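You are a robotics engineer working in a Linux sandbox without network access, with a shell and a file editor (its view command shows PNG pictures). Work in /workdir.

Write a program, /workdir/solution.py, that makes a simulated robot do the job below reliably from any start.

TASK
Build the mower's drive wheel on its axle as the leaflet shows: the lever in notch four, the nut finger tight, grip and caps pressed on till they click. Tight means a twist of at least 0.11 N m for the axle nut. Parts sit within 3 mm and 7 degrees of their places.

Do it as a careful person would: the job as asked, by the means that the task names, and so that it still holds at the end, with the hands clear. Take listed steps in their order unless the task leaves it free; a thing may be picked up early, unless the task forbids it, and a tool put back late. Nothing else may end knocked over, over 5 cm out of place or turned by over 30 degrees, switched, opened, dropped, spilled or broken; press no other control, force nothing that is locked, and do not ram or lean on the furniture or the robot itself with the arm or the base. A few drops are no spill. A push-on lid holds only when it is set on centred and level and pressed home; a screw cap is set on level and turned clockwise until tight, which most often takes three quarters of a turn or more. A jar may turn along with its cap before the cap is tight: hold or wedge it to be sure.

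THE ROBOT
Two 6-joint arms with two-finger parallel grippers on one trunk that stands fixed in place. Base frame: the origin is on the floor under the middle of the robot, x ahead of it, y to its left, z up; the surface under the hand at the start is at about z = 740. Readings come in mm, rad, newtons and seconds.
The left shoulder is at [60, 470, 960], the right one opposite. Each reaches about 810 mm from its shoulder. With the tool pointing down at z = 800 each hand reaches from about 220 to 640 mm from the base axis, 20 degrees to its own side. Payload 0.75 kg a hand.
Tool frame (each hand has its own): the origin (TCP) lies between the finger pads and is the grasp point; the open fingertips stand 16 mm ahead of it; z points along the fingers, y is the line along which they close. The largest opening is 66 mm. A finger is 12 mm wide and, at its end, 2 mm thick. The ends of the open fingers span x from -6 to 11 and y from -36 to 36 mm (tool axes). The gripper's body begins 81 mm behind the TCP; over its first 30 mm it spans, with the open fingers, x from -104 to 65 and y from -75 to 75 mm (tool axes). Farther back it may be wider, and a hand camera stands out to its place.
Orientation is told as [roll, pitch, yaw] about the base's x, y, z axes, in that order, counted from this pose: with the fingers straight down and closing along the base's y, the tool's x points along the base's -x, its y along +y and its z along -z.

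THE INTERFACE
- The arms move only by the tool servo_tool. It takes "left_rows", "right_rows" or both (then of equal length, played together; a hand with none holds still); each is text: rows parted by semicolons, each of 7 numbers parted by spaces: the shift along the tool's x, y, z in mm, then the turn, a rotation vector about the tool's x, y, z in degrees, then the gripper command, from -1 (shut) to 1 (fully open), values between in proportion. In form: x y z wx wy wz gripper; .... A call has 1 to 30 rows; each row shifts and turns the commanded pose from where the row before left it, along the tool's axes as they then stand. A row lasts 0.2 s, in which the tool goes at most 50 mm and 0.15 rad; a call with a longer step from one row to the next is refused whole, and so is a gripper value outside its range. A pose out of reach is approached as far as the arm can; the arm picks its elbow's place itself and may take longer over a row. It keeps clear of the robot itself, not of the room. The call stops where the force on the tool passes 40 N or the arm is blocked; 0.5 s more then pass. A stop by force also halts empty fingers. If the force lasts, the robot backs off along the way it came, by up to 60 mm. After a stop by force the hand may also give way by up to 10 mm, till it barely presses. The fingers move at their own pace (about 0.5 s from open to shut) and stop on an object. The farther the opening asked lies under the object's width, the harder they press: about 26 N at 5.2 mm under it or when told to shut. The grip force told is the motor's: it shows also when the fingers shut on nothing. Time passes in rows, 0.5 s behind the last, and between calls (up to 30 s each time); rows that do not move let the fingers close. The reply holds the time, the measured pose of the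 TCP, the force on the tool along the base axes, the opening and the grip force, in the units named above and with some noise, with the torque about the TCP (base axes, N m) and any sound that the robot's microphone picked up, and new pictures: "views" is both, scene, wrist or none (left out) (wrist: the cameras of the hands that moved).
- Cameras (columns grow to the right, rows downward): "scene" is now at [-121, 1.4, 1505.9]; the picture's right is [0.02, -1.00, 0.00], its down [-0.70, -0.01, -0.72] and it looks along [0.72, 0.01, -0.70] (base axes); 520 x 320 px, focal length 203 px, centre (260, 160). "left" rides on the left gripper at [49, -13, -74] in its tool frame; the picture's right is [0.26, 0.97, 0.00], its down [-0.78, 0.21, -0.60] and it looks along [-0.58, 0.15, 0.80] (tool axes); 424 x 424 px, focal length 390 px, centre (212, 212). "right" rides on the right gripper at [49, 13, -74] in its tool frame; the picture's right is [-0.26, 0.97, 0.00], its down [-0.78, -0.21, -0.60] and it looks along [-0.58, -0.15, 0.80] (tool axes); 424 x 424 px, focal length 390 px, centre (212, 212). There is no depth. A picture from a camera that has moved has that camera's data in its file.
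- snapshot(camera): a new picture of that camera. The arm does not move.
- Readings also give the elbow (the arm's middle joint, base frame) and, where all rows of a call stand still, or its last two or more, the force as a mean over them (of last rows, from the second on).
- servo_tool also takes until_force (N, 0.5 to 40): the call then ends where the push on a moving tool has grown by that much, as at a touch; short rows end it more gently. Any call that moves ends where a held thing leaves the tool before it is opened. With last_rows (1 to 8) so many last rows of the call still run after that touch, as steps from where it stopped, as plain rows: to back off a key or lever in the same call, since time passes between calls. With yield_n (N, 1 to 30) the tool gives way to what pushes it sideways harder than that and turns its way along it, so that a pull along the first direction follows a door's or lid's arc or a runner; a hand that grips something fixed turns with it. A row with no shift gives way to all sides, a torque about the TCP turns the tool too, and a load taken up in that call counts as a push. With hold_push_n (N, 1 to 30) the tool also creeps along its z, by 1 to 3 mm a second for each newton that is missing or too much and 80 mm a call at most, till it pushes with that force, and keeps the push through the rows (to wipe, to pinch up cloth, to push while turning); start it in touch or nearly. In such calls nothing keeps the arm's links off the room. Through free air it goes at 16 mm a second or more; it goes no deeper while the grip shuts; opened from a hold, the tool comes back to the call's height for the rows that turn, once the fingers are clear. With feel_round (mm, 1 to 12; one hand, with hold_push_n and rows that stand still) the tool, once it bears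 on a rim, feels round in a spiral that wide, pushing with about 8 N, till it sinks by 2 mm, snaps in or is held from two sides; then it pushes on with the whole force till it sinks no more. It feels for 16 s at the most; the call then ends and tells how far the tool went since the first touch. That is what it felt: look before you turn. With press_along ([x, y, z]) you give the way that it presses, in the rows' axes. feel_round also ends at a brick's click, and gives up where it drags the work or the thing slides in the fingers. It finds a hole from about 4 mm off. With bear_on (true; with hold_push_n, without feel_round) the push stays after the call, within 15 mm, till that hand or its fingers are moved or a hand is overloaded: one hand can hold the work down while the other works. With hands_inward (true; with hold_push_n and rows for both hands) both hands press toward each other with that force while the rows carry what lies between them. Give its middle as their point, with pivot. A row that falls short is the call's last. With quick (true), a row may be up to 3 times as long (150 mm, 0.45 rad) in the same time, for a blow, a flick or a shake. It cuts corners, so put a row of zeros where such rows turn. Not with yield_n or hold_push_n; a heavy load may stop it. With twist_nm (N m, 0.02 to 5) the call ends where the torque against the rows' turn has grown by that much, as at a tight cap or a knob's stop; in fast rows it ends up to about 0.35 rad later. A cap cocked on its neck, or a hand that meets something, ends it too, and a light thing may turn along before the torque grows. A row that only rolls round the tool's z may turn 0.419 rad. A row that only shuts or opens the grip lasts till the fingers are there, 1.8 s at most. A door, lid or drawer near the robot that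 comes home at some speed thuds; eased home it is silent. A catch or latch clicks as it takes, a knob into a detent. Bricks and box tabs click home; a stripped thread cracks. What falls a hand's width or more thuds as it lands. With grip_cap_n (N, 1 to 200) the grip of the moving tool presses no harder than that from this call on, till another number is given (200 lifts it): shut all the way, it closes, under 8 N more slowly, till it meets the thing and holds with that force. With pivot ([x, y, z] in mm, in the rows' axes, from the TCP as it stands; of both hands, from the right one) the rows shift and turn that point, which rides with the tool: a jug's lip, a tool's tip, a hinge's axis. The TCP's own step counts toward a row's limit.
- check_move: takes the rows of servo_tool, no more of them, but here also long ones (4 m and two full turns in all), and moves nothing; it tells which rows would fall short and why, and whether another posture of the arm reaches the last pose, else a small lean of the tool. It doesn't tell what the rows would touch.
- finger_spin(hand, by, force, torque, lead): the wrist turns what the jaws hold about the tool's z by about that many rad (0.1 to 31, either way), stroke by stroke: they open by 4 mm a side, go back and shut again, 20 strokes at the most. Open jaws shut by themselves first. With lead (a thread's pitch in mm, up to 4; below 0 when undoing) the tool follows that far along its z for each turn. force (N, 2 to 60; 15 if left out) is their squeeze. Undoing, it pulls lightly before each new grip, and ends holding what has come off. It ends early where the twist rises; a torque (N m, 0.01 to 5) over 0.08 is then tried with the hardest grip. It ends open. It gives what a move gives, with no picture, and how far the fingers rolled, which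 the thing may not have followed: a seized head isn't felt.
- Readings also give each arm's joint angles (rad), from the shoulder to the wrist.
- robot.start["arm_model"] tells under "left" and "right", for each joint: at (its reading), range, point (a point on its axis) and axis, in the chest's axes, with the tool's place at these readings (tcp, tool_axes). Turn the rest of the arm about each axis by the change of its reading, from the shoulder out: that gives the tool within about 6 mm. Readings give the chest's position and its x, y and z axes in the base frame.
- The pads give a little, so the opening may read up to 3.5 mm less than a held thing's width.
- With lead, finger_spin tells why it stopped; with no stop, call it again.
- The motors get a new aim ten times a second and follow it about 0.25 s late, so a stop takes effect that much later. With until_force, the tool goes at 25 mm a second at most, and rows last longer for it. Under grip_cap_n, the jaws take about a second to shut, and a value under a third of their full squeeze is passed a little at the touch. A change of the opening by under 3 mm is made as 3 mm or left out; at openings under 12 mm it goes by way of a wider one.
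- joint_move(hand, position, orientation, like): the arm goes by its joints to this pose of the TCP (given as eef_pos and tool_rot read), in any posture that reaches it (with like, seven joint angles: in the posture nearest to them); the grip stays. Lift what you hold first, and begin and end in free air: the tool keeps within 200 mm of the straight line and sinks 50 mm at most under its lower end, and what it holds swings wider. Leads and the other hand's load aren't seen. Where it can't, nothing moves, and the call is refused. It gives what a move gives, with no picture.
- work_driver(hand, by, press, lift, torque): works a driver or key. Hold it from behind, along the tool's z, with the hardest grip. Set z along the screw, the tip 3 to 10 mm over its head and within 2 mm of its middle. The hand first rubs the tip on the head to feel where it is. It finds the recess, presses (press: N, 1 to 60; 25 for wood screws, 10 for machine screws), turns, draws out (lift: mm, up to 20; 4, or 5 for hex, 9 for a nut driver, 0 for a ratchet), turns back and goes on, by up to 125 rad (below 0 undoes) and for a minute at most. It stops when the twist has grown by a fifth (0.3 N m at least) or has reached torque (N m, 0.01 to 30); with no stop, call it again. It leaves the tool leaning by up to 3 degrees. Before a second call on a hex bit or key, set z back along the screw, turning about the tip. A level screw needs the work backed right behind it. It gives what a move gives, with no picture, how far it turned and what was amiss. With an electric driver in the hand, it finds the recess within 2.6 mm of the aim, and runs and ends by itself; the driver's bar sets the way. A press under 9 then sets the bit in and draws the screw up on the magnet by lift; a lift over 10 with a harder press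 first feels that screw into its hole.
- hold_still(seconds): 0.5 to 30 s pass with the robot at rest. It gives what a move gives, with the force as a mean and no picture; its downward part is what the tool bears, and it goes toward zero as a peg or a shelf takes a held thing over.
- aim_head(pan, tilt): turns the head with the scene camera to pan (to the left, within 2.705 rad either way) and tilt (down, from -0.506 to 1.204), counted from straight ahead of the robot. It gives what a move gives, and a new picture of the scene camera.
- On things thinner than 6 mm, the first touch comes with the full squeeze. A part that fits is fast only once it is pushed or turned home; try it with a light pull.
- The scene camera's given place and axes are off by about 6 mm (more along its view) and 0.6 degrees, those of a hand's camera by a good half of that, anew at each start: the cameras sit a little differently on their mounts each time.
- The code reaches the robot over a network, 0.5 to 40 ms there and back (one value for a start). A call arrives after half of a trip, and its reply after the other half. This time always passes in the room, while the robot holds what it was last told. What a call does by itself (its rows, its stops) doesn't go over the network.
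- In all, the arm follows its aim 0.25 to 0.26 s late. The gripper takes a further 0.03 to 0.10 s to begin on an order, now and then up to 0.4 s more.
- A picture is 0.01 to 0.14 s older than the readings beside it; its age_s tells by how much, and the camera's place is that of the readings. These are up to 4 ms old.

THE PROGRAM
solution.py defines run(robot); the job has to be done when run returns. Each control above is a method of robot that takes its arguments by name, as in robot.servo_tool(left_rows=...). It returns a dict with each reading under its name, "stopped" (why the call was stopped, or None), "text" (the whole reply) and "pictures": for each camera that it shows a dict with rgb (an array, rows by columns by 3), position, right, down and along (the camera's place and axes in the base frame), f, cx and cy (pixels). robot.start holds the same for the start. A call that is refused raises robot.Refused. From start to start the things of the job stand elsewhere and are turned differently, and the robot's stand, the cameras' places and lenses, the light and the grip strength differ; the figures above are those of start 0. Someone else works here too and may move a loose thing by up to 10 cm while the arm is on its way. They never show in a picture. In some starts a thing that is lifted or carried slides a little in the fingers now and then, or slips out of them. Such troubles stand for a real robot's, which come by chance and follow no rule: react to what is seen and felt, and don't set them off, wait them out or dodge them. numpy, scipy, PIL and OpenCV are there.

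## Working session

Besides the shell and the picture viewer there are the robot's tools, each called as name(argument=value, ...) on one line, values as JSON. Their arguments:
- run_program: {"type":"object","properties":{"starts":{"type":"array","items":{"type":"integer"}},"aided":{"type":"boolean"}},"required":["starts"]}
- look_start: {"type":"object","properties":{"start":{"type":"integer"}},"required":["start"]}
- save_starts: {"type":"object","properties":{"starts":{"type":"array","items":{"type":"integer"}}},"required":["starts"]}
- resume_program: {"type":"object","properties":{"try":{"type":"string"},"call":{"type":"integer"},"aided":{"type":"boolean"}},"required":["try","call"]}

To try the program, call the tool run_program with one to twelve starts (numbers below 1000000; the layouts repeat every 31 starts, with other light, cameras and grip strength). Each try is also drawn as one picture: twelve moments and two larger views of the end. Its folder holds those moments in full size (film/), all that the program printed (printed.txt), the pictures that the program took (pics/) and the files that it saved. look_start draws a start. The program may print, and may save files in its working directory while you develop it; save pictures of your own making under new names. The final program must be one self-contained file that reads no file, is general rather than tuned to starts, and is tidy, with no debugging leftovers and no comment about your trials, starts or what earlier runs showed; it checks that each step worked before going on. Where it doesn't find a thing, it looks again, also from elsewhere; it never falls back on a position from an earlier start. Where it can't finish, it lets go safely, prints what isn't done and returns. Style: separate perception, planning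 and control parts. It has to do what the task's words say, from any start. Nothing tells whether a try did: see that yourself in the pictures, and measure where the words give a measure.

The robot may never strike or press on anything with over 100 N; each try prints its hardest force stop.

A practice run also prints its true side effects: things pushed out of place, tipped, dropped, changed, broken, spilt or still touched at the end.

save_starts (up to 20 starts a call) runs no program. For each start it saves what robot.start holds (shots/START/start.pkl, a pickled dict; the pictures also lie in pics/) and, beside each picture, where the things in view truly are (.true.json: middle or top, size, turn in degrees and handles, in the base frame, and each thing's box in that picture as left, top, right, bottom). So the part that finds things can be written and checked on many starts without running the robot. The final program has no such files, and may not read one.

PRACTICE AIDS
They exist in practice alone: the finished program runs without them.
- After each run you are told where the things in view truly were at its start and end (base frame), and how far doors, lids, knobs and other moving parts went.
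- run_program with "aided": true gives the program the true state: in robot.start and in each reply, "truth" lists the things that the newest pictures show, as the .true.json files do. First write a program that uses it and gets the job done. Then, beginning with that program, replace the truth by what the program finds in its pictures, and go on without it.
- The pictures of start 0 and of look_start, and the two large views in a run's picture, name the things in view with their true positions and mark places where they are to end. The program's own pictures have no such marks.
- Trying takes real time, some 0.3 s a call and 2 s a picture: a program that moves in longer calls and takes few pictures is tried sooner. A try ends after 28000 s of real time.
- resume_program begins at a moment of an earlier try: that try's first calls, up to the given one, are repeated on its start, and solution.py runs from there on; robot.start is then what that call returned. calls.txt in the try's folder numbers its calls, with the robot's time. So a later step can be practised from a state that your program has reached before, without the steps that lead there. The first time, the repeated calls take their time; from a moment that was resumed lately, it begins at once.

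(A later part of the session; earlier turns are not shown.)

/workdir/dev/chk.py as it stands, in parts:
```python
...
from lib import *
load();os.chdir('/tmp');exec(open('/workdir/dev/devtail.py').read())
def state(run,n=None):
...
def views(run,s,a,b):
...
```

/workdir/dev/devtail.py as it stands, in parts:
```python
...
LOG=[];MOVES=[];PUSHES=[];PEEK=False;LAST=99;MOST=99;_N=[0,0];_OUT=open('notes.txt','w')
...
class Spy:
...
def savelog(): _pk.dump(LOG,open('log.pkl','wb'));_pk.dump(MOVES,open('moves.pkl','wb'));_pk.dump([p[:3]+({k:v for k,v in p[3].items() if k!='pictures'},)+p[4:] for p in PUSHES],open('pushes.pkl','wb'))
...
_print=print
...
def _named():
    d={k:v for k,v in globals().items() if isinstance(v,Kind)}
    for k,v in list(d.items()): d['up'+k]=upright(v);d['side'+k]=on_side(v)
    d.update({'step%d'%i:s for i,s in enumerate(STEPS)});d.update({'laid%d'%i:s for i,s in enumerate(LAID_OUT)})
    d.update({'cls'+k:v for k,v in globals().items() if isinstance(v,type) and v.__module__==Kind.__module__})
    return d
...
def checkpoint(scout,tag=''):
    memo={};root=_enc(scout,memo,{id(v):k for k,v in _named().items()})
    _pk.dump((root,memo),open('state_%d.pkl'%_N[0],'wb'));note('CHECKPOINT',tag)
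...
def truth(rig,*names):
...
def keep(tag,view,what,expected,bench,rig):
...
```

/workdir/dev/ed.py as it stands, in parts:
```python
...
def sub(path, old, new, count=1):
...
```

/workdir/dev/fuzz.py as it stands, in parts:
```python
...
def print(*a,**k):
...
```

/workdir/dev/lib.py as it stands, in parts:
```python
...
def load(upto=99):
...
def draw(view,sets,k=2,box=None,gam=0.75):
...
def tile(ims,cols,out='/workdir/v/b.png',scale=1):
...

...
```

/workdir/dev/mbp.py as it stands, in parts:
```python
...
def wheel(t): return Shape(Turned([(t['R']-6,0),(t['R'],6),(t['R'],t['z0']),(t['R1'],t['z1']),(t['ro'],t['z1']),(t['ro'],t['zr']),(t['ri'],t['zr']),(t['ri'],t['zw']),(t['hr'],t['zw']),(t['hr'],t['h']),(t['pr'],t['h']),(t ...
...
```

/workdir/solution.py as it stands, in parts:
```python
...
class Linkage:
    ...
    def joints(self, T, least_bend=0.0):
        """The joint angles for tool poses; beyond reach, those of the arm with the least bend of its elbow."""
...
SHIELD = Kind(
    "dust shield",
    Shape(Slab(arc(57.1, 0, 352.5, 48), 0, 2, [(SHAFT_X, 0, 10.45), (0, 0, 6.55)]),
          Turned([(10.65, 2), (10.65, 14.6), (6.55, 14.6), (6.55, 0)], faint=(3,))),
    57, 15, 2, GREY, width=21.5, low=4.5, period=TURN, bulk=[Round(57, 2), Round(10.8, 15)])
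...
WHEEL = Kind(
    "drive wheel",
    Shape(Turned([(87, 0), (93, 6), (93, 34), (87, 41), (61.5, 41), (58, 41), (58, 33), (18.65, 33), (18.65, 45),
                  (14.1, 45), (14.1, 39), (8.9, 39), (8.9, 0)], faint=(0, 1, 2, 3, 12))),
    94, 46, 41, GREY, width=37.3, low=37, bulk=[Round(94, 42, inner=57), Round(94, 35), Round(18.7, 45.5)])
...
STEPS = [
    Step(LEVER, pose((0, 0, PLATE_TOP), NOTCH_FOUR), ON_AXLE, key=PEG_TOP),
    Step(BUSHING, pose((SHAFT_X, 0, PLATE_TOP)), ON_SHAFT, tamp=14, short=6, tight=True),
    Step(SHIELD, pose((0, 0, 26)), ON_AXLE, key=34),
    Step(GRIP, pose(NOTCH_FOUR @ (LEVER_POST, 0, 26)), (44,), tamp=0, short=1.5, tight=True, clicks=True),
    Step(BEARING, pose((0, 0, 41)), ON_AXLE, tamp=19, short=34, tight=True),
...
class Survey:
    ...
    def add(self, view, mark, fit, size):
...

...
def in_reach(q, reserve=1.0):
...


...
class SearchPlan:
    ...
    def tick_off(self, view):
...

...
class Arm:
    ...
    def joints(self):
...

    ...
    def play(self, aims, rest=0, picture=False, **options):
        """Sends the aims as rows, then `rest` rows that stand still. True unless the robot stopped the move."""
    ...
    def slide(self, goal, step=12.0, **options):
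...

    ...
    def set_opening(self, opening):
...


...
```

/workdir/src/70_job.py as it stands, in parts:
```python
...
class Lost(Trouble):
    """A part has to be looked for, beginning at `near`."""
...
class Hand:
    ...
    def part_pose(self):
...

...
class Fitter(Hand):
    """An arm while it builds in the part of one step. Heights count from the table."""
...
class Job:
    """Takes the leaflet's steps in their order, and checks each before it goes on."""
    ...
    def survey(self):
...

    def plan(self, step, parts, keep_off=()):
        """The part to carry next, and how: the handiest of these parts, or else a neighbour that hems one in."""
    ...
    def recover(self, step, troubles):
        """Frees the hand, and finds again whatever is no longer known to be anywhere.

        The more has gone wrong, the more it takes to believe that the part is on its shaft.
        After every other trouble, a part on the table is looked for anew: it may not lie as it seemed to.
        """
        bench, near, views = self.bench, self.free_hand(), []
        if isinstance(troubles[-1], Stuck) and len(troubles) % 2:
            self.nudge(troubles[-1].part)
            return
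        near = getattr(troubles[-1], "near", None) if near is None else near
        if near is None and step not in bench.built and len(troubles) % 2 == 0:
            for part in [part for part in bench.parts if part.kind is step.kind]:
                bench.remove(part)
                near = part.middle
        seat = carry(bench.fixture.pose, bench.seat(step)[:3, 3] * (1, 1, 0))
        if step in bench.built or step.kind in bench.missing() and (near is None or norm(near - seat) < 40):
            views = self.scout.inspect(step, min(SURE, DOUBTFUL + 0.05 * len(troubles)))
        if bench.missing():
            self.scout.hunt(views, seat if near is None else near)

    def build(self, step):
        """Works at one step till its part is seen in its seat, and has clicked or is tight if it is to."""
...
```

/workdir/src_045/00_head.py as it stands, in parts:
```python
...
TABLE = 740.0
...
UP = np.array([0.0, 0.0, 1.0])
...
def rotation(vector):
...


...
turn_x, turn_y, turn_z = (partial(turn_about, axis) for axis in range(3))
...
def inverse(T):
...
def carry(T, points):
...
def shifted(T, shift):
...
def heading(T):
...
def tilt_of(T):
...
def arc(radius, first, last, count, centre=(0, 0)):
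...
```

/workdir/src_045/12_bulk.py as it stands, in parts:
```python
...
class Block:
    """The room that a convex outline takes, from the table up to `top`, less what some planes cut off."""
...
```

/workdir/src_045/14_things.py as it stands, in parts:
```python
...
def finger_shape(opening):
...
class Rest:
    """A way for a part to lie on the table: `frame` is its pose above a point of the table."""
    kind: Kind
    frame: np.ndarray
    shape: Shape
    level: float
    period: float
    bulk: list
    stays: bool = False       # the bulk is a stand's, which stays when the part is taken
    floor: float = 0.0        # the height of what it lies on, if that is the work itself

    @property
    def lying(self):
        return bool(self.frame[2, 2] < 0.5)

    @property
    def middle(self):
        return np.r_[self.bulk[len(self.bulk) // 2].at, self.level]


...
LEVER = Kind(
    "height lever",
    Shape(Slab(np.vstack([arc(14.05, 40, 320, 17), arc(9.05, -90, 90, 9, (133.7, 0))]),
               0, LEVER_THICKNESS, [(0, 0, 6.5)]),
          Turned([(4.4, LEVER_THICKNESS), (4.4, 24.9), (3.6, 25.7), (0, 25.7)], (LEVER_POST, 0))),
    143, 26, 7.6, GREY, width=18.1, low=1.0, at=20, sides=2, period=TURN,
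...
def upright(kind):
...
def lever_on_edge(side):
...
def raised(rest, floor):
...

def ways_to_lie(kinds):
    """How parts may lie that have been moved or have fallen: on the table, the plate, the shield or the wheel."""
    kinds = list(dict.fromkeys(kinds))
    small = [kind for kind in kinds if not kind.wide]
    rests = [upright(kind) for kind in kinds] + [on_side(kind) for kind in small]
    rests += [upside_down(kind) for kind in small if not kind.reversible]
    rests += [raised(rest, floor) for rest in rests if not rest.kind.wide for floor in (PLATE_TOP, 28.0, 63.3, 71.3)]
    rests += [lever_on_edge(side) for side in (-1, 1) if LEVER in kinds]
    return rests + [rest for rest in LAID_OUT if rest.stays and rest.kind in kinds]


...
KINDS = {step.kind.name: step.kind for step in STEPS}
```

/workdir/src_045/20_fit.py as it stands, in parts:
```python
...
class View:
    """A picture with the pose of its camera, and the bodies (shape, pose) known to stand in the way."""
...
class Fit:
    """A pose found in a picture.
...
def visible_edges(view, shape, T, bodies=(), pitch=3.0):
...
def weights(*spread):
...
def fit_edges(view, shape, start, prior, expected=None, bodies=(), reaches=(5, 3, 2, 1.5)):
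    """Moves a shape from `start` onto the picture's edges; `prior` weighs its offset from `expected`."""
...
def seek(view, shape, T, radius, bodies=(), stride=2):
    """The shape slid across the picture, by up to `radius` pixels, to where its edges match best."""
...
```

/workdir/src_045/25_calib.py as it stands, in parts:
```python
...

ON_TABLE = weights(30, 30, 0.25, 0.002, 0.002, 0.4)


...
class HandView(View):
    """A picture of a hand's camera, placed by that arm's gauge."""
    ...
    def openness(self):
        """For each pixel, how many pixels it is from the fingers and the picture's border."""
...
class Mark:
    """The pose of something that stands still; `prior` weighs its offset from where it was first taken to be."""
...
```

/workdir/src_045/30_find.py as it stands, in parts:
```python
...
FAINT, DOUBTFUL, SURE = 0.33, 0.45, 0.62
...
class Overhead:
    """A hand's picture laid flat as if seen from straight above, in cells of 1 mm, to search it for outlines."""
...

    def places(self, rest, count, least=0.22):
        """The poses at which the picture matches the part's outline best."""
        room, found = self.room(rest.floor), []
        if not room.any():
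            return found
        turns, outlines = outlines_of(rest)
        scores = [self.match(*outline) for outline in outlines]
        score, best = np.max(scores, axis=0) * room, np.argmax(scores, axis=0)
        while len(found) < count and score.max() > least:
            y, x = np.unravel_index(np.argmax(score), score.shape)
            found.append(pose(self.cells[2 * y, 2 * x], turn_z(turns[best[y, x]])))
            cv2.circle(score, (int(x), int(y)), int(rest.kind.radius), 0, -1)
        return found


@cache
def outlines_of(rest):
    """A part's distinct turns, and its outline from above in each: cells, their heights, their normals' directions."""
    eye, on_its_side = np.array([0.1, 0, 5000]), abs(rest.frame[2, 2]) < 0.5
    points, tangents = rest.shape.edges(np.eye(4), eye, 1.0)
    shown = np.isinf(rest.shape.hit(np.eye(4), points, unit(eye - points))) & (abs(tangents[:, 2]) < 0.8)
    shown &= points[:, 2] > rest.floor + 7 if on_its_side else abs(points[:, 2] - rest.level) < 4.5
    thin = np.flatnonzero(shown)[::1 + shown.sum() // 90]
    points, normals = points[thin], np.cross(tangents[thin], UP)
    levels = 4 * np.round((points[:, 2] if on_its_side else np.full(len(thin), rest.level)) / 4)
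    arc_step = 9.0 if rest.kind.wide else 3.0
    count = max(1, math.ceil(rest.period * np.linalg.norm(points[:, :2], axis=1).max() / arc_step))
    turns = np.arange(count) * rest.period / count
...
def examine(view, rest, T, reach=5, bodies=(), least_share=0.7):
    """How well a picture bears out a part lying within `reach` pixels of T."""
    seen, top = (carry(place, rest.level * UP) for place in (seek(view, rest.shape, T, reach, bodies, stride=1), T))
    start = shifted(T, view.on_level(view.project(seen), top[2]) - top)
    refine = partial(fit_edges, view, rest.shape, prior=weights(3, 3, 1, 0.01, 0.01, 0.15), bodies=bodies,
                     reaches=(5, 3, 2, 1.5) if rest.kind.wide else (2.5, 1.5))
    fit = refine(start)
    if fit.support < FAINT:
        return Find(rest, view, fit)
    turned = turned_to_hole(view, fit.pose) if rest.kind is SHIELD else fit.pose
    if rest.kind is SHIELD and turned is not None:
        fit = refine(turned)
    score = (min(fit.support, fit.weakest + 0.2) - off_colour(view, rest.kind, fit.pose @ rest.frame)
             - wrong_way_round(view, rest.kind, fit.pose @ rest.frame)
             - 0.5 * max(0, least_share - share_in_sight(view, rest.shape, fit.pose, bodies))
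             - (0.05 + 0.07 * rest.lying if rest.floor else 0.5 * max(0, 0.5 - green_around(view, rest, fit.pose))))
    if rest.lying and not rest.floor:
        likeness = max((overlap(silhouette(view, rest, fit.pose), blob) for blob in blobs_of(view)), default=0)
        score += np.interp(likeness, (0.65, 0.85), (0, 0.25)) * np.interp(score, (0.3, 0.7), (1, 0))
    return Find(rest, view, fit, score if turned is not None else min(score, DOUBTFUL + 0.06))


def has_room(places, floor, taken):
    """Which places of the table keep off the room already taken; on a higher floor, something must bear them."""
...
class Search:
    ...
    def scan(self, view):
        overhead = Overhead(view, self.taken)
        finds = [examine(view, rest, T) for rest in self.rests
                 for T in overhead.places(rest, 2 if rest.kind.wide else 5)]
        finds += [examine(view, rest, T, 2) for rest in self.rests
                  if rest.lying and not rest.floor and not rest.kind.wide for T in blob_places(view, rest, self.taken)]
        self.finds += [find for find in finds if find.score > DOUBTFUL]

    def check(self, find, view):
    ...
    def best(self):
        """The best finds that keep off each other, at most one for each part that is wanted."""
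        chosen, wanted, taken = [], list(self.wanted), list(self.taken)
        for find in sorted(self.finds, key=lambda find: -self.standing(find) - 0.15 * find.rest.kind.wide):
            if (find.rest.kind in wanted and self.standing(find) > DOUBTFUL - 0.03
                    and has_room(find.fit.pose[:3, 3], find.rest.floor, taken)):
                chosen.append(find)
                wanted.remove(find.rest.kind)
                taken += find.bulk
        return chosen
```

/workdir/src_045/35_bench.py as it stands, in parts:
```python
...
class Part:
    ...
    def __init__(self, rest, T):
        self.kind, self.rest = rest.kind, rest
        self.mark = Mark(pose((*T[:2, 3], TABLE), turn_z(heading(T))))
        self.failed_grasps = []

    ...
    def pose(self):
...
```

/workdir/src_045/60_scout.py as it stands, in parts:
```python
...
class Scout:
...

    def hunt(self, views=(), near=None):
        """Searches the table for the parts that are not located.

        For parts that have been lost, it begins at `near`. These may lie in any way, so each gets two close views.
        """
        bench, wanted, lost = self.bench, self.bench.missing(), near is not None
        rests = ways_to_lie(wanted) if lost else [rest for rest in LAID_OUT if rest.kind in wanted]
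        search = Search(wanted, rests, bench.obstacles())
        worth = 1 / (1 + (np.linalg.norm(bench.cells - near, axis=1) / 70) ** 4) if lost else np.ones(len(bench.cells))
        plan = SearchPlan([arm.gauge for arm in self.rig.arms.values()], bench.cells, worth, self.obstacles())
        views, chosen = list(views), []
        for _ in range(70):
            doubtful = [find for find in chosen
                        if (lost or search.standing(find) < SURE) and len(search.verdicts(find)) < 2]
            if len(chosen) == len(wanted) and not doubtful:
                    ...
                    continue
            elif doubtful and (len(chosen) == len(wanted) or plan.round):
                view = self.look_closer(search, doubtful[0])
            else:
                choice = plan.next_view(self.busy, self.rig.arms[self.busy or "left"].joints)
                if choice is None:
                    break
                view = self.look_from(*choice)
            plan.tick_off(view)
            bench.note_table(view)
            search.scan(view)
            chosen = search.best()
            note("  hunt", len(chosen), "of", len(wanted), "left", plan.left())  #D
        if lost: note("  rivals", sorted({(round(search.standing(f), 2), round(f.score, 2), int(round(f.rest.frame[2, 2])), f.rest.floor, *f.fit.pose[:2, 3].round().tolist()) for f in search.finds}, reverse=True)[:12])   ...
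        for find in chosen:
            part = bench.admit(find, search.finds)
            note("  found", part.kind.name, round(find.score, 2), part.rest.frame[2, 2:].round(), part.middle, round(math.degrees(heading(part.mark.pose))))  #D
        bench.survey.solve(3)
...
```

```bash
cd /workdir && grep -n -A22 "^def meddle" dev/devtail.py | head -c 2500; tail -c 600 dev/devtail.py
```

```text
113:def meddle(job,step):
114-    key=round(job.bench.fixture.pose[0,3]+job.bench.fixture.pose[1,3])
115-    how=ODD(job,step) if callable(ODD) else None
116-    if not how: return
117-    b=job.bench;kind=step.kind;last=lambda:[p for p in b.parts if p.kind is kind][-1]
118-    note('MEDDLE',kind.name,how)
119-    try:
120-        if not last().rest.lying: put(job,last(),on_side(kind))
121-        if how=='inv': put(job,last(),upside_down(kind))
122-        p=last();b.remove(p);near=p.middle
123-    except Lost as e: note('meddle lost',e);near=e.near
124-    except Trouble as e: note('meddle trouble',e);near=job.free_hand()
125-    truth(job.rig,kind.name);job.hand=None;checkpoint(job,'odd '+kind.name)
126-    if b.missing(): job.scout.hunt(near=near)
127-    note('MEDDLED')
(ODD) else None
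    if not how: return
    b=job.bench;kind=step.kind;last=lambda:[p for p in b.parts if p.kind is kind][-1]
    note('MEDDLE',kind.name,how)
    try:
        if not last().rest.lying: put(job,last(),on_side(kind))
        if how=='inv': put(job,last(),upside_down(kind))
        p=last();b.remove(p);near=p.middle
    except Lost as e: note('meddle lost',e);near=e.near
    except Trouble as e: note('meddle trouble',e);near=job.free_hand()
    truth(job.rig,kind.name);job.hand=None;checkpoint(job,'odd '+kind.name)
    if b.missing(): job.scout.hunt(near=near)
    note('MEDDLED')
```

View /workdir/v/b.png

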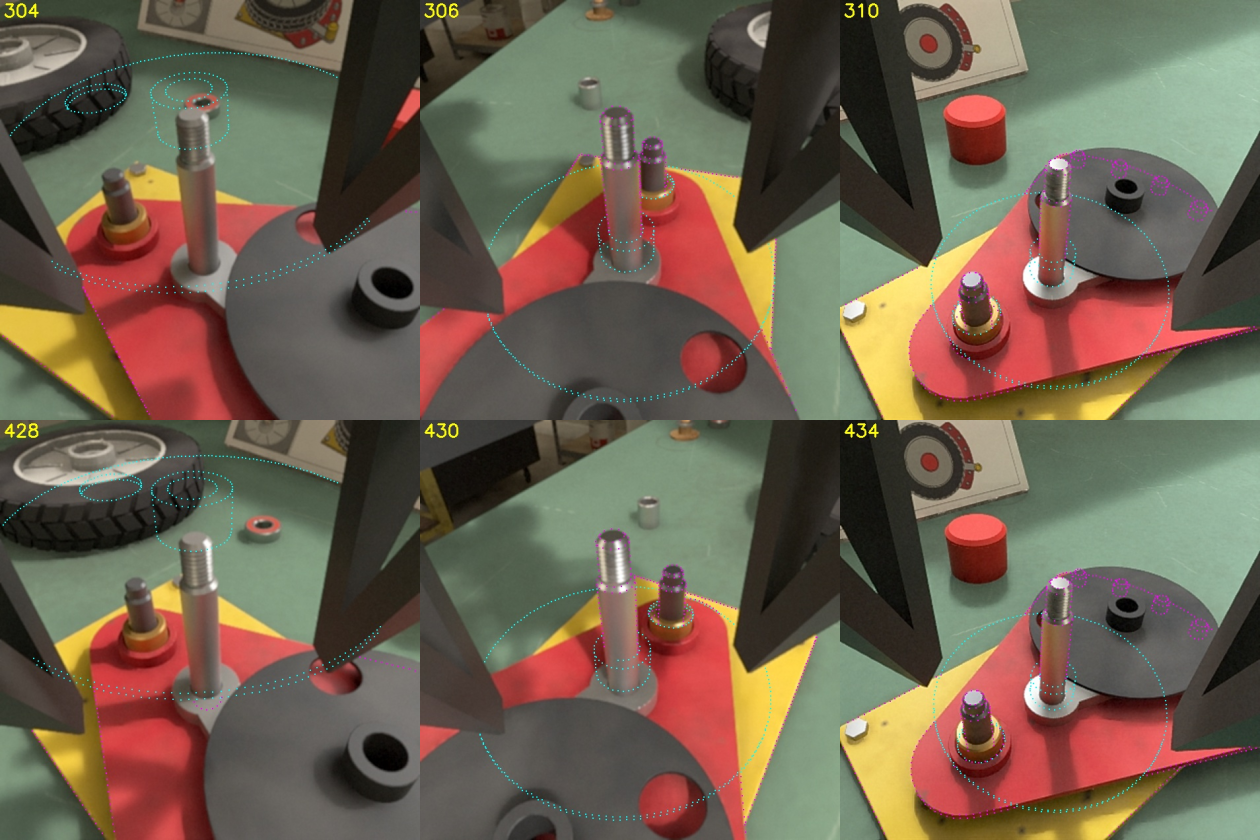

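```bash
cd /workdir && python3 - <<'E'
exec(open('/workdir/dev/ed.py').read())
sub('src/14_things.py','''    floor: float = 0.0        # the height of what it lies on, if that is the work itself
''','''    floor: float = 0.0        # the height of what it lies on, if that is the work itself
    propped: bool = False     # it lies on other things at any height and slant, so its place is a pose in the air
''')
sub('src/14_things.py','''def ways_to_lie(kinds):
    """How parts may lie that have been moved or have fallen: on the table, the plate, the shield or the wheel."""
''','''@cache
def propped(kind):
    bulk = [Block(bulk.corners if isinstance(bulk, Block) else arc(bulk.radius, 0, 345, 24, bulk.at), bulk.top,
                  [(0, 0, 1, -bulk.top)]) for bulk in kind.bulk if getattr(bulk, "inner", 0) <= 0]
    return replace(upright(kind), bulk=bulk, floor=1.0, propped=True)


def ways_to_lie(kinds, unlikely):
    """How parts may lie that have been moved or have fallen: on the table, the plate, the shield or the wheel."""
''')
sub('src/14_things.py','''    rests += [lever_on_edge(side) for side in (-1, 1) if LEVER in kinds]
''','''    rests += [lever_on_edge(side) for side in (-1, 1) if LEVER in kinds]
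    rests += [propped(kind) for kind in kinds if kind.wide and unlikely]
''')
sub('src/25_calib.py','''ON_TABLE = weights(30, 30, 0.25, 0.002, 0.002, 0.4)
''','''ON_TABLE, ANYHOW = weights(30, 30, 0.25, 0.002, 0.002, 0.4), weights(8, 8, 8, 0.15, 0.15, 0.15)
''')
sub('src/30_find.py','''    def places(self, rest, count, least=0.22):
        """The poses at which the picture matches the part's outline best."""
        room, found = self.room(rest.floor), []
        if not room.any():
            return found
''','''    def places(self, rest, count, least=0.22, anywhere=False):
        """The poses at which the picture matches the part's outline best."""
        room, found = anywhere or self.room(rest.floor), []
        if not np.any(room):
            return found
''')
sub('src/30_find.py','''            cv2.circle(score, (int(x), int(y)), int(rest.kind.radius), 0, -1)
        return found
''','''            cv2.circle(score, (int(x), int(y)), int(rest.kind.radius), 0, -1)
        return found

    def propped_place(self, rest):
        """The pose, at any height and slant, at which the picture matches a wide part best."""
        middle, best = pose(rest.middle), Fit(pose(self.cells[0, 0]))
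        tilts = [middle @ pose(R=rotation((*axis, 0))) @ inverse(middle) for axis in [(0, 0), *arc(0.3, 0, 300, 6)]]
        for floor in (12, 28, 44):
            for T in self.places(raised(upright(rest.kind), floor), 1, 0.12, anywhere=True):
                for tilt in tilts:
                    start = seek(self.view, rest.shape, shifted(T, floor * UP) @ tilt, 24)
                    fit = fit_edges(self.view, rest.shape, start, ANYHOW, reaches=(14, 9, 5, 3, 1.5))
                    if fit.count > 100 and fit.support > best.support:
                        best = fit
        return best.pose
''')
sub('src/30_find.py','''        finds = [examine(view, rest, T) for rest in self.rests
                 for T in overhead.places(rest, 2 if rest.kind.wide else 5)]
''','''        finds = [examine(view, rest, T) for rest in self.rests if not rest.propped
                 for T in overhead.places(rest, 2 if rest.kind.wide else 5)]
        finds += [examine(view, rest, overhead.propped_place(rest)) for rest in self.rests if rest.propped]
''')
sub('src/30_find.py','''                    and has_room(find.fit.pose[:3, 3], find.rest.floor, taken)):''','''                    and (find.rest.propped or has_room(find.fit.pose[:3, 3], find.rest.floor, taken))):''')
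sub('src/30_find.py','''    refine = partial(fit_edges, view, rest.shape, prior=weights(3, 3, 1, 0.01, 0.01, 0.15), bodies=bodies,
''','''    prior = ANYHOW if rest.propped else weights(3, 3, 1, 0.01, 0.01, 0.15)
    refine = partial(fit_edges, view, rest.shape, prior=prior, bodies=bodies,
''')
sub('src/35_bench.py','''        self.mark = Mark(pose((*T[:2, 3], TABLE), turn_z(heading(T))))
''','''        self.mark = Mark(T, ANYHOW) if rest.propped else Mark(pose((*T[:2, 3], TABLE), turn_z(heading(T))))
''')
sub('src/60_scout.py','''    def hunt(self, views=(), near=None):''','''    def hunt(self, views=(), near=None, again=False):''')
sub('src/60_scout.py','''        For parts that have been lost, it begins at `near`. These may lie in any way, so each gets two close views.
''','''        For parts that have been lost, it begins at `near`. These may lie in any way, so each gets two close views.
        The unlikely ways count only when a part is searched for `again`.
''')
sub('src/60_scout.py','''ways_to_lie(wanted) if lost''','''ways_to_lie(wanted, again) if lost''')
sub('src/70_job.py','''            self.scout.hunt(views, seat if near is None else near)
''','''            self.scout.hunt(views, seat if near is None else near, again=isinstance(troubles[-1], Missing))
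''')
E
cat > dev/pr.py <<'E'
import sys;sys.path.insert(0,'/workdir/dev')
from lib import *
load(35)
def note(*a): pass
def view_of(k):
    v=View(k['pic'],k['camera'],[(finger_shape(k['opening']),k['tool'])]);v.tool=k['tool'];v.openness=HandView.openness.func(v);return v
ims=[]
for f in sys.argv[1:]:
    k=pickle.load(open(f,'rb'));v=view_of(k);kind=KINDS[k['kind']];rest=propped(kind);t=time.time()
    T=Overhead(v,[]).propped_place(rest);fd=examine(v,rest,T);T=fd.fit.pose
    tr=k['truth']
    print(f.split('runs/')[-1],'%.1fs'%(time.time()-t),'sup %.2f score %.2f n %d'%(fd.fit.support,fd.score,fd.fit.count),carry(T,(rest.middle[0],0,kind.height/2)).round(),'tilt %.0f head %.0f'%(57.3*tilt_of(T),57.3*heading(T)),tr and (tr['centre'],tr['tilt'],tr['yaw']))
    ims.append(draw(v,[carry(T,visible_edges(v,rest.shape,T)[0])],1)[::-1,::-1])
tile(ims,4 if len(ims)>6 else 3,scale=.75)
E
python3 dev/pr.py runs/053_start253/keep/0[34]*built.pkl 2>&1 | head -c 3000
```

```text
053_start253/keep/0304_built.pkl 0.9s sup 0.52 score 0.41 n 170 [532. 161. 792.] tilt 1 head 121 None
053_start253/keep/0306_built.pkl 0.9s sup 0.69 score 0.53 n 307 [ 462. -131.  774.] tilt 1 head -128 None
053_start253/keep/0310_built.pkl 1.0s sup 0.67 score 0.51 n 367 [ 462. -132.  774.] tilt 1 head -136 None
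053_start253/keep/0428_built.pkl 0.9s sup 0.59 score 0.51 n 297 [524. 149. 795.] tilt 0 head -85 None
053_start253/keep/0430_built.pkl 1.1s sup 0.65 score 0.47 n 292 [ 462. -131.  773.] tilt 1 head -129 None
053_start253/keep/0434_built.pkl 1.0s sup 0.67 score 0.51 n 365 [ 463. -132.  774.] tilt 1 head -119 None
```

```bash
cd /workdir && df -h . | tail -1 && python3 - <<'E'
exec(open('/workdir/dev/ed.py').read())
sub('src/30_find.py','''        finds += [examine(view, rest, overhead.propped_place(rest)) for rest in self.rests if rest.propped]
''','')
sub('src/30_find.py','''        self.finds += [find for find in finds if find.score > DOUBTFUL]
''','''        finds += [examine(view, rest, overhead.propped_place(rest)) for rest in self.rests if rest.propped]
        self.finds += [find for find in finds if find.score > DOUBTFUL + 0.07 * find.rest.propped]
''')
sub('src/70_job.py','again=isinstance(troubles[-1], Missing))','again=len(troubles) > 1)')
sub('src/60_scout.py','''            plan.tick_off(view)
''','''            if lost and wanted[0].wide: keep_hunt(view, wanted[0], near, bench, self.rig)  #D
            plan.tick_off(view)
''')
E
cat >> dev/devtail.py <<'E'

_KEPT={}
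def keep_hunt(view,kind,near,bench,rig):
    if any(t['name']==kind.name for t in rig.reading.get('truth',[])) and _KEPT.get(kind.name,0)<10:
        _KEPT[kind.name]=_KEPT.get(kind.name,0)+1;keep('hunt',view,kind,pose(near),bench,rig)
        if _KEPT[kind.name]==1: truth(rig,kind.name)
E
cat > dev/opt_drop.py <<'E'

_fit_on=Fitter.fit_on;_DROPPED=set()
class Done(Exception): pass
def _dropping(self):
    k=self.kind
    if k.wide and k.name not in _DROPPED and (k is not LEVER or int(LOG[0][2]['left_eef_pos'][0]*10)%2):
        _DROPPED.add(k.name);rng=np.random.default_rng(int(LOG[0][2]['left_eef_pos'][0]*10)+_N[0]);arm=self.arm
        for _ in range(200):
            a=rng.uniform(-1.2,1.2)+(math.pi/2 if k is WHEEL else -math.pi/2);r=rng.uniform(*((60,150) if k is WHEEL else (30,120) if k is SHIELD else (15,90)))
            goal=shifted(arm.tool,np.array([r*math.cos(a),r*math.sin(a),10]))
            if in_reach(arm.linkage.joints(goal),0): break
        arm.slide(shifted(arm.tool,10*UP),8);arm.slide(goal,12);where=self.part_pose[:3,3]
        note('DROP',k.name,round(r),round(57.3*a),where);arm.set_opening(k.width+14);arm.play([],8);self.held=None
        raise Lost('dropped '+k.name,where)
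    if k is WHEEL: raise Done('wheel is over its shaft again')
    _fit_on(self)
Fitter.fit_on=_dropping
def run(robot):
    try:
        job=Job(Spy(robot));job.survey()
        for i in (0,1,2,3,9):
            checkpoint(job,STEPS[i].kind.name);job.hand=None;job.build(STEPS[i])
    except Exception as e: note(_tb.format_exc()[-500:]);_print(repr(e)[:200])
    savelog()
E
sed -i 's/checkpoint(job,STEPS\[i\].kind.name);job.hand=None/job.hand=None;checkpoint(job,STEPS[i].kind.name)/' dev/opt_drop.py
python3 - <<'E'
s=open('/workdir/dev/devtail.py').read()
s=s.replace("    d.update({'step%d'%i","    d.update({'prop'+k:propped(v) for k,v in list(d.items()) if isinstance(v,Kind) and v.wide})\n    d.update({'step%d'%i")
open('/workdir/dev/devtail.py','w').write(s)
E
./mk.sh devtail opt_drop; python3 dev/names.py solution.py | head
```

```text
/dev/vda        252G   20G   62G  25% /
unused globals ['_ty']
unused methods []
```

run_program(starts=[260,261,262,263,264,265,266,267], aided=true)

```text
start 260: the program ran to its end; ended at 1062 s after 464 calls; force stops 0; side effects: wh wheel is still touched; wh wheel does not stay where it was left; picture: runs/054_start260/film.png
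truly, at the start (base frame, mm): height lever middle [635.0, -302.0, 753.0], turned -17.0 degrees; dust shield middle [422.0, -341.0, 747.0], turned -107.0 degrees; pinion gear middle [350.0, -217.0, 747.0], turned 155.0 degrees; ball bearing middle [293.0, -182.0, 744.0], turned -113.0 degrees; ball bearing middle [324.0, 323.0, 744.0], turned -4.0 degrees; drive wheel middle [491.0, 176.0, 763.0], turned -21.0 degrees; lever grip middle [427.0, -218.0, 751.0], turned -179.0 degrees; axle nut middle [461.0, 358.0, 745.0], turned 164.0 degrees; hub cap middle [510.0, -20.0, 758.0], turned 29.0 degrees; leaflet middle [736.0, -33.0, 873.0], turned -92.0 degrees
truly, at the end (base frame, mm): bronze bushing middle [400.0, 27.0, 766.0], turned -158.0 degrees; height lever middle [383.0, -77.0, 771.0], turned -106.0 degrees; dust shield middle [400.0, -15.0, 773.0], turned -90.0 degrees; pinion gear middle [350.0, -217.0, 747.0], turned 155.0 degrees; ball bearing middle [293.0, -182.0, 744.0], turned -113.0 degrees; ball bearing middle [324.0, 323.0, 744.0], turned -4.0 degrees; drive wheel middle [398.0, -15.0, 865.0], turned -173.0 degrees; lever grip middle [364.0, -142.0, 780.0], turned 136.0 degrees; pinion cap middle [388.0, -526.0, 744.0], turned -70.0 degrees; hub cap middle [505.0, -350.0, 758.0], turned 14.0 degrees; crank gear middle [450.0, -620.0, 751.0], turned -55.0 degrees; sump cover middle [302.0, -714.0, 766.0], turned -90.0 degrees; leaflet middle [736.0, -33.0, 873.0], turned -92.0 degrees; camshaft middle [470.0, -710.0, 784.0], turned -140.0 degrees; drive pulley middle [525.0, -615.0, 749.0], turned -90.0 degrees
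dropped dust shield
the dust shield is not found
dropped drive wheel
the drive wheel is not where it was
Done('wheel is over its shaft again')

start 261: the program ran to its end; ended at 2111 s after 916 calls; force stops 2, the hardest at 42 N; side effects: wh wheel is still touched; wh wheel does not stay where it was left; picture: runs/054_start261/film.png
truly, at the start (base frame, mm): bronze bushing middle [294.0, -112.0, 748.0], turned -150.0 degrees; height lever middle [311.0, -216.0, 753.0], turned 129.0 degrees; dust shield middle [477.0, -395.0, 747.0], turned 166.0 degrees; bronze washer middle [255.0, -400.0, 755.0], turned -90.0 degrees; pinion gear middle [319.0, -493.0, 747.0], turned -36.0 degrees; ball bearing middle [234.0, 66.0, 744.0], turned -128.0 degrees; ball bearing middle [350.0, 95.0, 744.0], turned 79.0 degrees; spacer sleeve middle [275.0, 161.0, 750.0], turned 113.0 degrees; drive wheel middle [485.0, 216.0, 763.0], turned 96.0 degrees; steel washer middle [250.0, 255.0, 755.0], turned -90.0 degrees; lever grip middle [579.0, -545.0, 751.0], turned -145.0 degrees; pinion cap middle [689.0, -321.0, 744.0], turned 131.0 degrees; axle nut middle [405.0, 77.0, 745.0], turned 23.0 degrees; hub cap middle [414.0, 1.0, 758.0], turned -45.0 degrees
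truly, at the end (base frame, mm): height lever middle [382.0, -176.0, 753.0], turned -106.0 degrees; dust shield middle [400.0, -115.0, 773.0], turned -89.0 degrees; bronze washer middle [255.0, -400.0, 755.0], turned -90.0 degrees; pinion gear middle [319.0, -493.0, 747.0], turned -36.0 degrees; ball bearing middle [234.0, 66.0, 744.0], turned -128.0 degrees; ball bearing middle [350.0, 95.0, 744.0], turned 79.0 degrees; spacer sleeve middle [275.0, 161.0, 750.0], turned 113.0 degrees; drive wheel middle [399.0, -117.0, 865.0], turned 141.0 degrees; steel washer middle [250.0, 255.0, 755.0], turned -90.0 degrees; lever grip middle [363.0, -243.0, 780.0], turned 139.0 degrees; hub cap middle [199.0, -1.0, 758.0], turned -30.0 degrees; leaflet middle [730.0, -38.0, 873.0], turned -94.0 degrees
dropped height lever
the height lever is not found
dropped dust shield
the dust shield is not found
the lever grip has not clicked
the lever grip has not clicked
the lever grip does not show on its shaft
the lever grip has not clicked
the lever grip has not clicked
dropped drive wheel
the drive wheel is not found
Done('wheel is over its shaft again')

start 262: the program ran to its end; ended at 1642 s after 657 calls; force stops 0; side effects: wh wheel is still touched; picture: runs/054_start262/film.png
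truly, at the start (base frame, mm): bronze bushing middle [587.0, -299.0, 748.0], turned 91.0 degrees; height lever middle [604.0, -413.0, 753.0], turned 102.0 degrees; dust shield middle [463.0, -277.0, 747.0], turned 71.0 degrees; pinion gear middle [424.0, -502.0, 747.0], turned 62.0 degrees; ball bearing middle [551.0, 113.0, 744.0], turned -148.0 degrees; ball bearing middle [406.0, 111.0, 744.0], turned 47.0 degrees; spacer sleeve middle [469.0, 108.0, 750.0], turned -117.0 degrees; drive wheel middle [516.0, 351.0, 763.0], turned 102.0 degrees; lever grip middle [511.0, -407.0, 751.0], turned 132.0 degrees; axle nut middle [325.0, 246.0, 745.0], turned 52.0 degrees; hub cap middle [573.0, 39.0, 758.0], turned 27.0 degrees; leaflet middle [750.0, -98.0, 873.0], turned -94.0 degrees
truly, at the end (base frame, mm): height lever middle [432.0, -126.0, 771.0], turned -107.0 degrees; dust shield middle [450.0, -65.0, 773.0], turned -90.0 degrees; pinion gear middle [424.0, -502.0, 747.0], turned 62.0 degrees; ball bearing middle [406.0, 111.0, 744.0], turned 47.0 degrees; drive wheel middle [450.0, -65.0, 866.0], turned -26.0 degrees; steel washer middle [300.0, 305.0, 755.0], turned -90.0 degrees; lever grip middle [413.0, -191.0, 780.0], turned 124.0 degrees; axle nut middle [325.0, 246.0, 745.0], turned 52.0 degrees; hub cap middle [606.0, 45.0, 758.0], turned 25.0 degrees; leaflet middle [750.0, -98.0, 873.0], turned -94.0 degrees
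the height lever is not where it was
dropped dust shield
the dust shield is not found
dropped drive wheel
the drive wheel is not found
the drive wheel is not found
Done('wheel is over its shaft again')

start 263: the program ran to its end; ended at 1463 s after 609 calls; force stops 1, the hardest at 42 N; side effects: wh wheel is still touched; wh wheel does not stay where it was left; picture: runs/054_start263/film.png
truly, at the start (base frame, mm): bronze bushing middle [519.0, -328.0, 748.0], turned 149.0 degrees; height lever middle [575.0, -377.0, 753.0], turned -2.0 degrees; dust shield middle [409.0, -341.0, 747.0], turned 86.0 degrees; pinion gear middle [489.0, -511.0, 747.0], turned -149.0 degrees; ball bearing middle [611.0, -65.0, 744.0], turned 57.0 degrees; ball bearing middle [315.0, 12.0, 744.0], turned -166.0 degrees; spacer sleeve middle [353.0, 214.0, 750.0], turned -91.0 degrees; drive wheel middle [554.0, 163.0, 763.0], turned 82.0 degrees; steel washer middle [300.0, 305.0, 755.0], turned -90.0 degrees; lever grip middle [259.0, -261.0, 751.0], turned -66.0 degrees; axle nut middle [268.0, 28.0, 745.0], turned -13.0 degrees; hub cap middle [408.0, -202.0, 758.0], turned 126.0 degrees
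truly, at the end (base frame, mm): height lever middle [432.0, -127.0, 771.0], turned -106.0 degrees; dust shield middle [450.0, -65.0, 773.0], turned -90.0 degrees; bronze washer middle [305.0, -350.0, 755.0], turned -90.0 degrees; pinion gear middle [489.0, -511.0, 747.0], turned -149.0 degrees; ball bearing middle [467.0, -352.0, 744.0], turned 115.0 degrees; ball bearing middle [315.0, 12.0, 744.0], turned -166.0 degrees; spacer sleeve middle [353.0, 214.0, 750.0], turned -91.0 degrees; drive wheel middle [451.0, -66.0, 868.0], turned 36.0 degrees; lever grip middle [414.0, -192.0, 780.0], turned 136.0 degrees; hub cap middle [325.0, -210.0, 758.0], turned 132.0 degrees; leaflet middle [790.0, -88.0, 873.0], turned -90.0 degrees; sump cover middle [352.0, -764.0, 766.0], turned -90.0 degrees; crank gear middle [500.0, -670.0, 751.0], turned -55.0 degrees; camshaft middle [520.0, -760.0, 784.0], turned -140.0 degrees; drive pulley middle [575.0, -665.0, 749.0], turned -90.0 degrees
dropped dust shield
the dust shield is not found
dropped drive wheel
the drive wheel is not found
Done('wheel is over its shaft again')

start 264: the program ran to its end; ended at 1238 s after 537 calls; force stops 0; side effects: wh wheel is still touched; picture: runs/054_start264/film.png
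truly, at the start (base frame, mm): bronze bushing middle [442.0, -251.0, 748.0], turned -129.0 degrees; height lever middle [443.0, -370.0, 753.0], turned 27.0 degrees; dust shield middle [310.0, -92.0, 747.0], turned -127.0 degrees; pinion gear middle [269.0, -265.0, 747.0], turned -25.0 degrees; ball bearing middle [599.0, -35.0, 744.0], turned -24.0 degrees; ball bearing middle [318.0, 154.0, 744.0], turned 144.0 degrees; drive wheel middle [535.0, 154.0, 763.0], turned 97.0 degrees; steel washer middle [300.0, 305.0, 755.0], turned -90.0 degrees; lever grip middle [332.0, -288.0, 751.0], turned 87.0 degrees; axle nut middle [380.0, 206.0, 745.0], turned -111.0 degrees; hub cap middle [594.0, -202.0, 758.0], turned 69.0 degrees; leaflet middle [783.0, -63.0, 873.0], turned -89.0 degrees
truly, at the end (base frame, mm): height lever middle [433.0, -127.0, 771.0], turned -106.0 degrees; dust shield middle [450.0, -65.0, 773.0], turned -90.0 degrees; bronze washer middle [305.0, -350.0, 755.0], turned -90.0 degrees; pinion gear middle [269.0, -265.0, 747.0], turned -25.0 degrees; drive wheel middle [449.0, -66.0, 867.0], turned 24.0 degrees; lever grip middle [415.0, -192.0, 780.0], turned 115.0 degrees; pinion cap middle [265.0, -407.0, 744.0], turned 158.0 degrees; hub cap middle [594.0, -202.0, 758.0], turned 69.0 degrees; leaflet middle [783.0, -63.0, 873.0], turned -89.0 degrees; sump cover middle [352.0, -764.0, 766.0], turned -90.0 degrees; crank gear middle [500.0, -670.0, 751.0], turned -55.0 degrees; camshaft middle [520.0, -760.0, 784.0], turned -140.0 degrees; drive pulley middle [575.0, -665.0, 749.0], turned -90.0 degrees
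dropped dust shield
the dust shield is not found
dropped drive wheel
the drive wheel is not found
Done('wheel is over its shaft again')

start 265: the program ran to its end; ended at 1126 s after 495 calls; force stops 0; side effects: wh wheel is still touched; picture: runs/054_start265/film.png
truly, at the start (base frame, mm): bronze bushing middle [560.0, -464.0, 748.0], turned 6.0 degrees; height lever middle [670.0, -217.0, 753.0], turned 4.0 degrees; dust shield middle [465.0, -402.0, 747.0], turned -88.0 degrees; bronze washer middle [405.0, -250.0, 755.0], turned -90.0 degrees; pinion gear middle [468.0, -85.0, 747.0], turned 72.0 degrees; ball bearing middle [397.0, -43.0, 744.0], turned -170.0 degrees; ball bearing middle [412.0, 56.0, 744.0], turned 146.0 degrees; spacer sleeve middle [370.0, 123.0, 750.0], turned -69.0 degrees; drive wheel middle [588.0, 306.0, 763.0], turned -20.0 degrees; steel washer middle [400.0, 405.0, 755.0], turned -90.0 degrees; lever grip middle [387.0, -112.0, 751.0], turned -88.0 degrees; pinion cap middle [556.0, -375.0, 744.0], turned -50.0 degrees; axle nut middle [358.0, 236.0, 745.0], turned 177.0 degrees; hub cap middle [666.0, -44.0, 758.0], turned -12.0 degrees
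truly, at the end (base frame, mm): height lever middle [532.0, -27.0, 771.0], turned -107.0 degrees; dust shield middle [550.0, 35.0, 773.0], turned -90.0 degrees; pinion gear middle [468.0, -85.0, 747.0], turned 72.0 degrees; ball bearing middle [397.0, -43.0, 744.0], turned -170.0 degrees; ball bearing middle [412.0, 56.0, 744.0], turned 146.0 degrees; spacer sleeve middle [370.0, 123.0, 750.0], turned -69.0 degrees; drive wheel middle [549.0, 35.0, 867.0], turned 124.0 degrees; lever grip middle [513.0, -91.0, 780.0], turned -71.0 degrees; pinion cap middle [556.0, -375.0, 744.0], turned -50.0 degrees; hub cap middle [365.0, 24.0, 758.0], turned 77.0 degrees; leaflet middle [882.0, -25.0, 873.0], turned -90.0 degrees; sump cover middle [452.0, -664.0, 766.0], turned -90.0 degrees; crank gear middle [600.0, -570.0, 751.0], turned -55.0 degrees; camshaft middle [620.0, -660.0, 784.0], turned -140.0 degrees
dropped dust shield
the dust shield is not found
the hub cap is not in the fingers, which stand at 0 mm
dropped drive wheel
Done('wheel is over its shaft again')

start 266: the program ran to its end; ended at 1374 s after 598 calls; force stops 0; side effects: wh wheel is still touched; picture: runs/054_start266/film.png
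truly, at the start (base frame, mm): bronze bushing middle [379.0, -553.0, 748.0], turned -26.0 degrees; height lever middle [515.0, -269.0, 753.0], turned 175.0 degrees; dust shield middle [462.0, -381.0, 747.0], turned -23.0 degrees; pinion gear middle [451.0, -555.0, 747.0], turned 116.0 degrees; ball bearing middle [289.0, -192.0, 744.0], turned 98.0 degrees; ball bearing middle [313.0, -86.0, 744.0], turned 5.0 degrees; spacer sleeve middle [427.0, 36.0, 750.0], turned -145.0 degrees; drive wheel middle [449.0, 237.0, 763.0], turned -106.0 degrees; lever grip middle [444.0, -489.0, 751.0], turned 57.0 degrees; axle nut middle [546.0, 26.0, 745.0], turned -109.0 degrees; hub cap middle [554.0, -543.0, 758.0], turned 89.0 degrees; leaflet middle [758.0, -48.0, 873.0], turned -79.0 degrees
truly, at the end (base frame, mm): height lever middle [433.0, -177.0, 771.0], turned -106.0 degrees; dust shield middle [450.0, -115.0, 773.0], turned -89.0 degrees; pinion gear middle [451.0, -555.0, 747.0], turned 116.0 degrees; ball bearing middle [289.0, -192.0, 744.0], turned 98.0 degrees; ball bearing middle [313.0, -86.0, 744.0], turned 5.0 degrees; drive wheel middle [450.0, -115.0, 866.0], turned 173.0 degrees; steel washer middle [300.0, 255.0, 755.0], turned -90.0 degrees; lever grip middle [414.0, -242.0, 780.0], turned 126.0 degrees; hub cap middle [554.0, -543.0, 758.0], turned 89.0 degrees; leaflet middle [758.0, -48.0, 873.0], turned -79.0 degrees
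the height lever is not where it was
dropped height lever
dropped dust shield
the dust shield is not found
dropped drive wheel
the drive wheel is not found
Done('wheel is over its shaft again')

start 267: the program ran to its end; ended at 1694 s after 555 calls; force stops 0; side effects: none; picture: runs/054_start267/film.png
truly, at the start (base frame, mm): bronze bushing middle [341.0, -124.0, 748.0], turned 134.0 degrees; height lever middle [627.0, -197.0, 753.0], turned -113.0 degrees; dust shield middle [460.0, -175.0, 747.0], turned 12.0 degrees; pinion gear middle [497.0, -368.0, 747.0], turned -33.0 degrees; ball bearing middle [611.0, -25.0, 744.0], turned 67.0 degrees; ball bearing middle [433.0, 308.0, 744.0], turned 57.0 degrees; spacer sleeve middle [576.0, 176.0, 750.0], turned 0.0 degrees; drive wheel middle [576.0, 317.0, 763.0], turned 92.0 degrees; steel washer middle [350.0, 355.0, 755.0], turned -90.0 degrees; lever grip middle [410.0, -318.0, 751.0], turned 162.0 degrees; hub cap middle [361.0, 66.0, 758.0], turned 173.0 degrees
truly, at the end (base frame, mm): bronze bushing middle [341.0, -124.0, 748.0], turned 134.0 degrees; height lever middle [488.0, -110.0, 759.0], turned -135.0 degrees; dust shield middle [386.0, -203.0, 747.0], turned 44.0 degrees; pinion gear middle [497.0, -368.0, 747.0], turned -33.0 degrees; ball bearing middle [611.0, -25.0, 744.0], turned 67.0 degrees; ball bearing middle [433.0, 308.0, 744.0], turned 57.0 degrees; drive wheel middle [576.0, 317.0, 763.0], turned 92.0 degrees; steel washer middle [350.0, 355.0, 755.0], turned -90.0 degrees; lever grip middle [410.0, -318.0, 751.0], turned 162.0 degrees; hub cap middle [361.0, 66.0, 758.0], turned 173.0 degrees; sump cover middle [402.0, -714.0, 766.0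], turned -90.0 degrees; crank gear middle [550.0, -620.0, 751.0], turned -55.0 degrees; camshaft middle [570.0, -710.0, 784.0], turned -140.0 degrees
dropped height lever
the height lever is not found
the height lever is not where it was
the height lever is not found
the height lever is not found
Missing('the height lever is not found')
```

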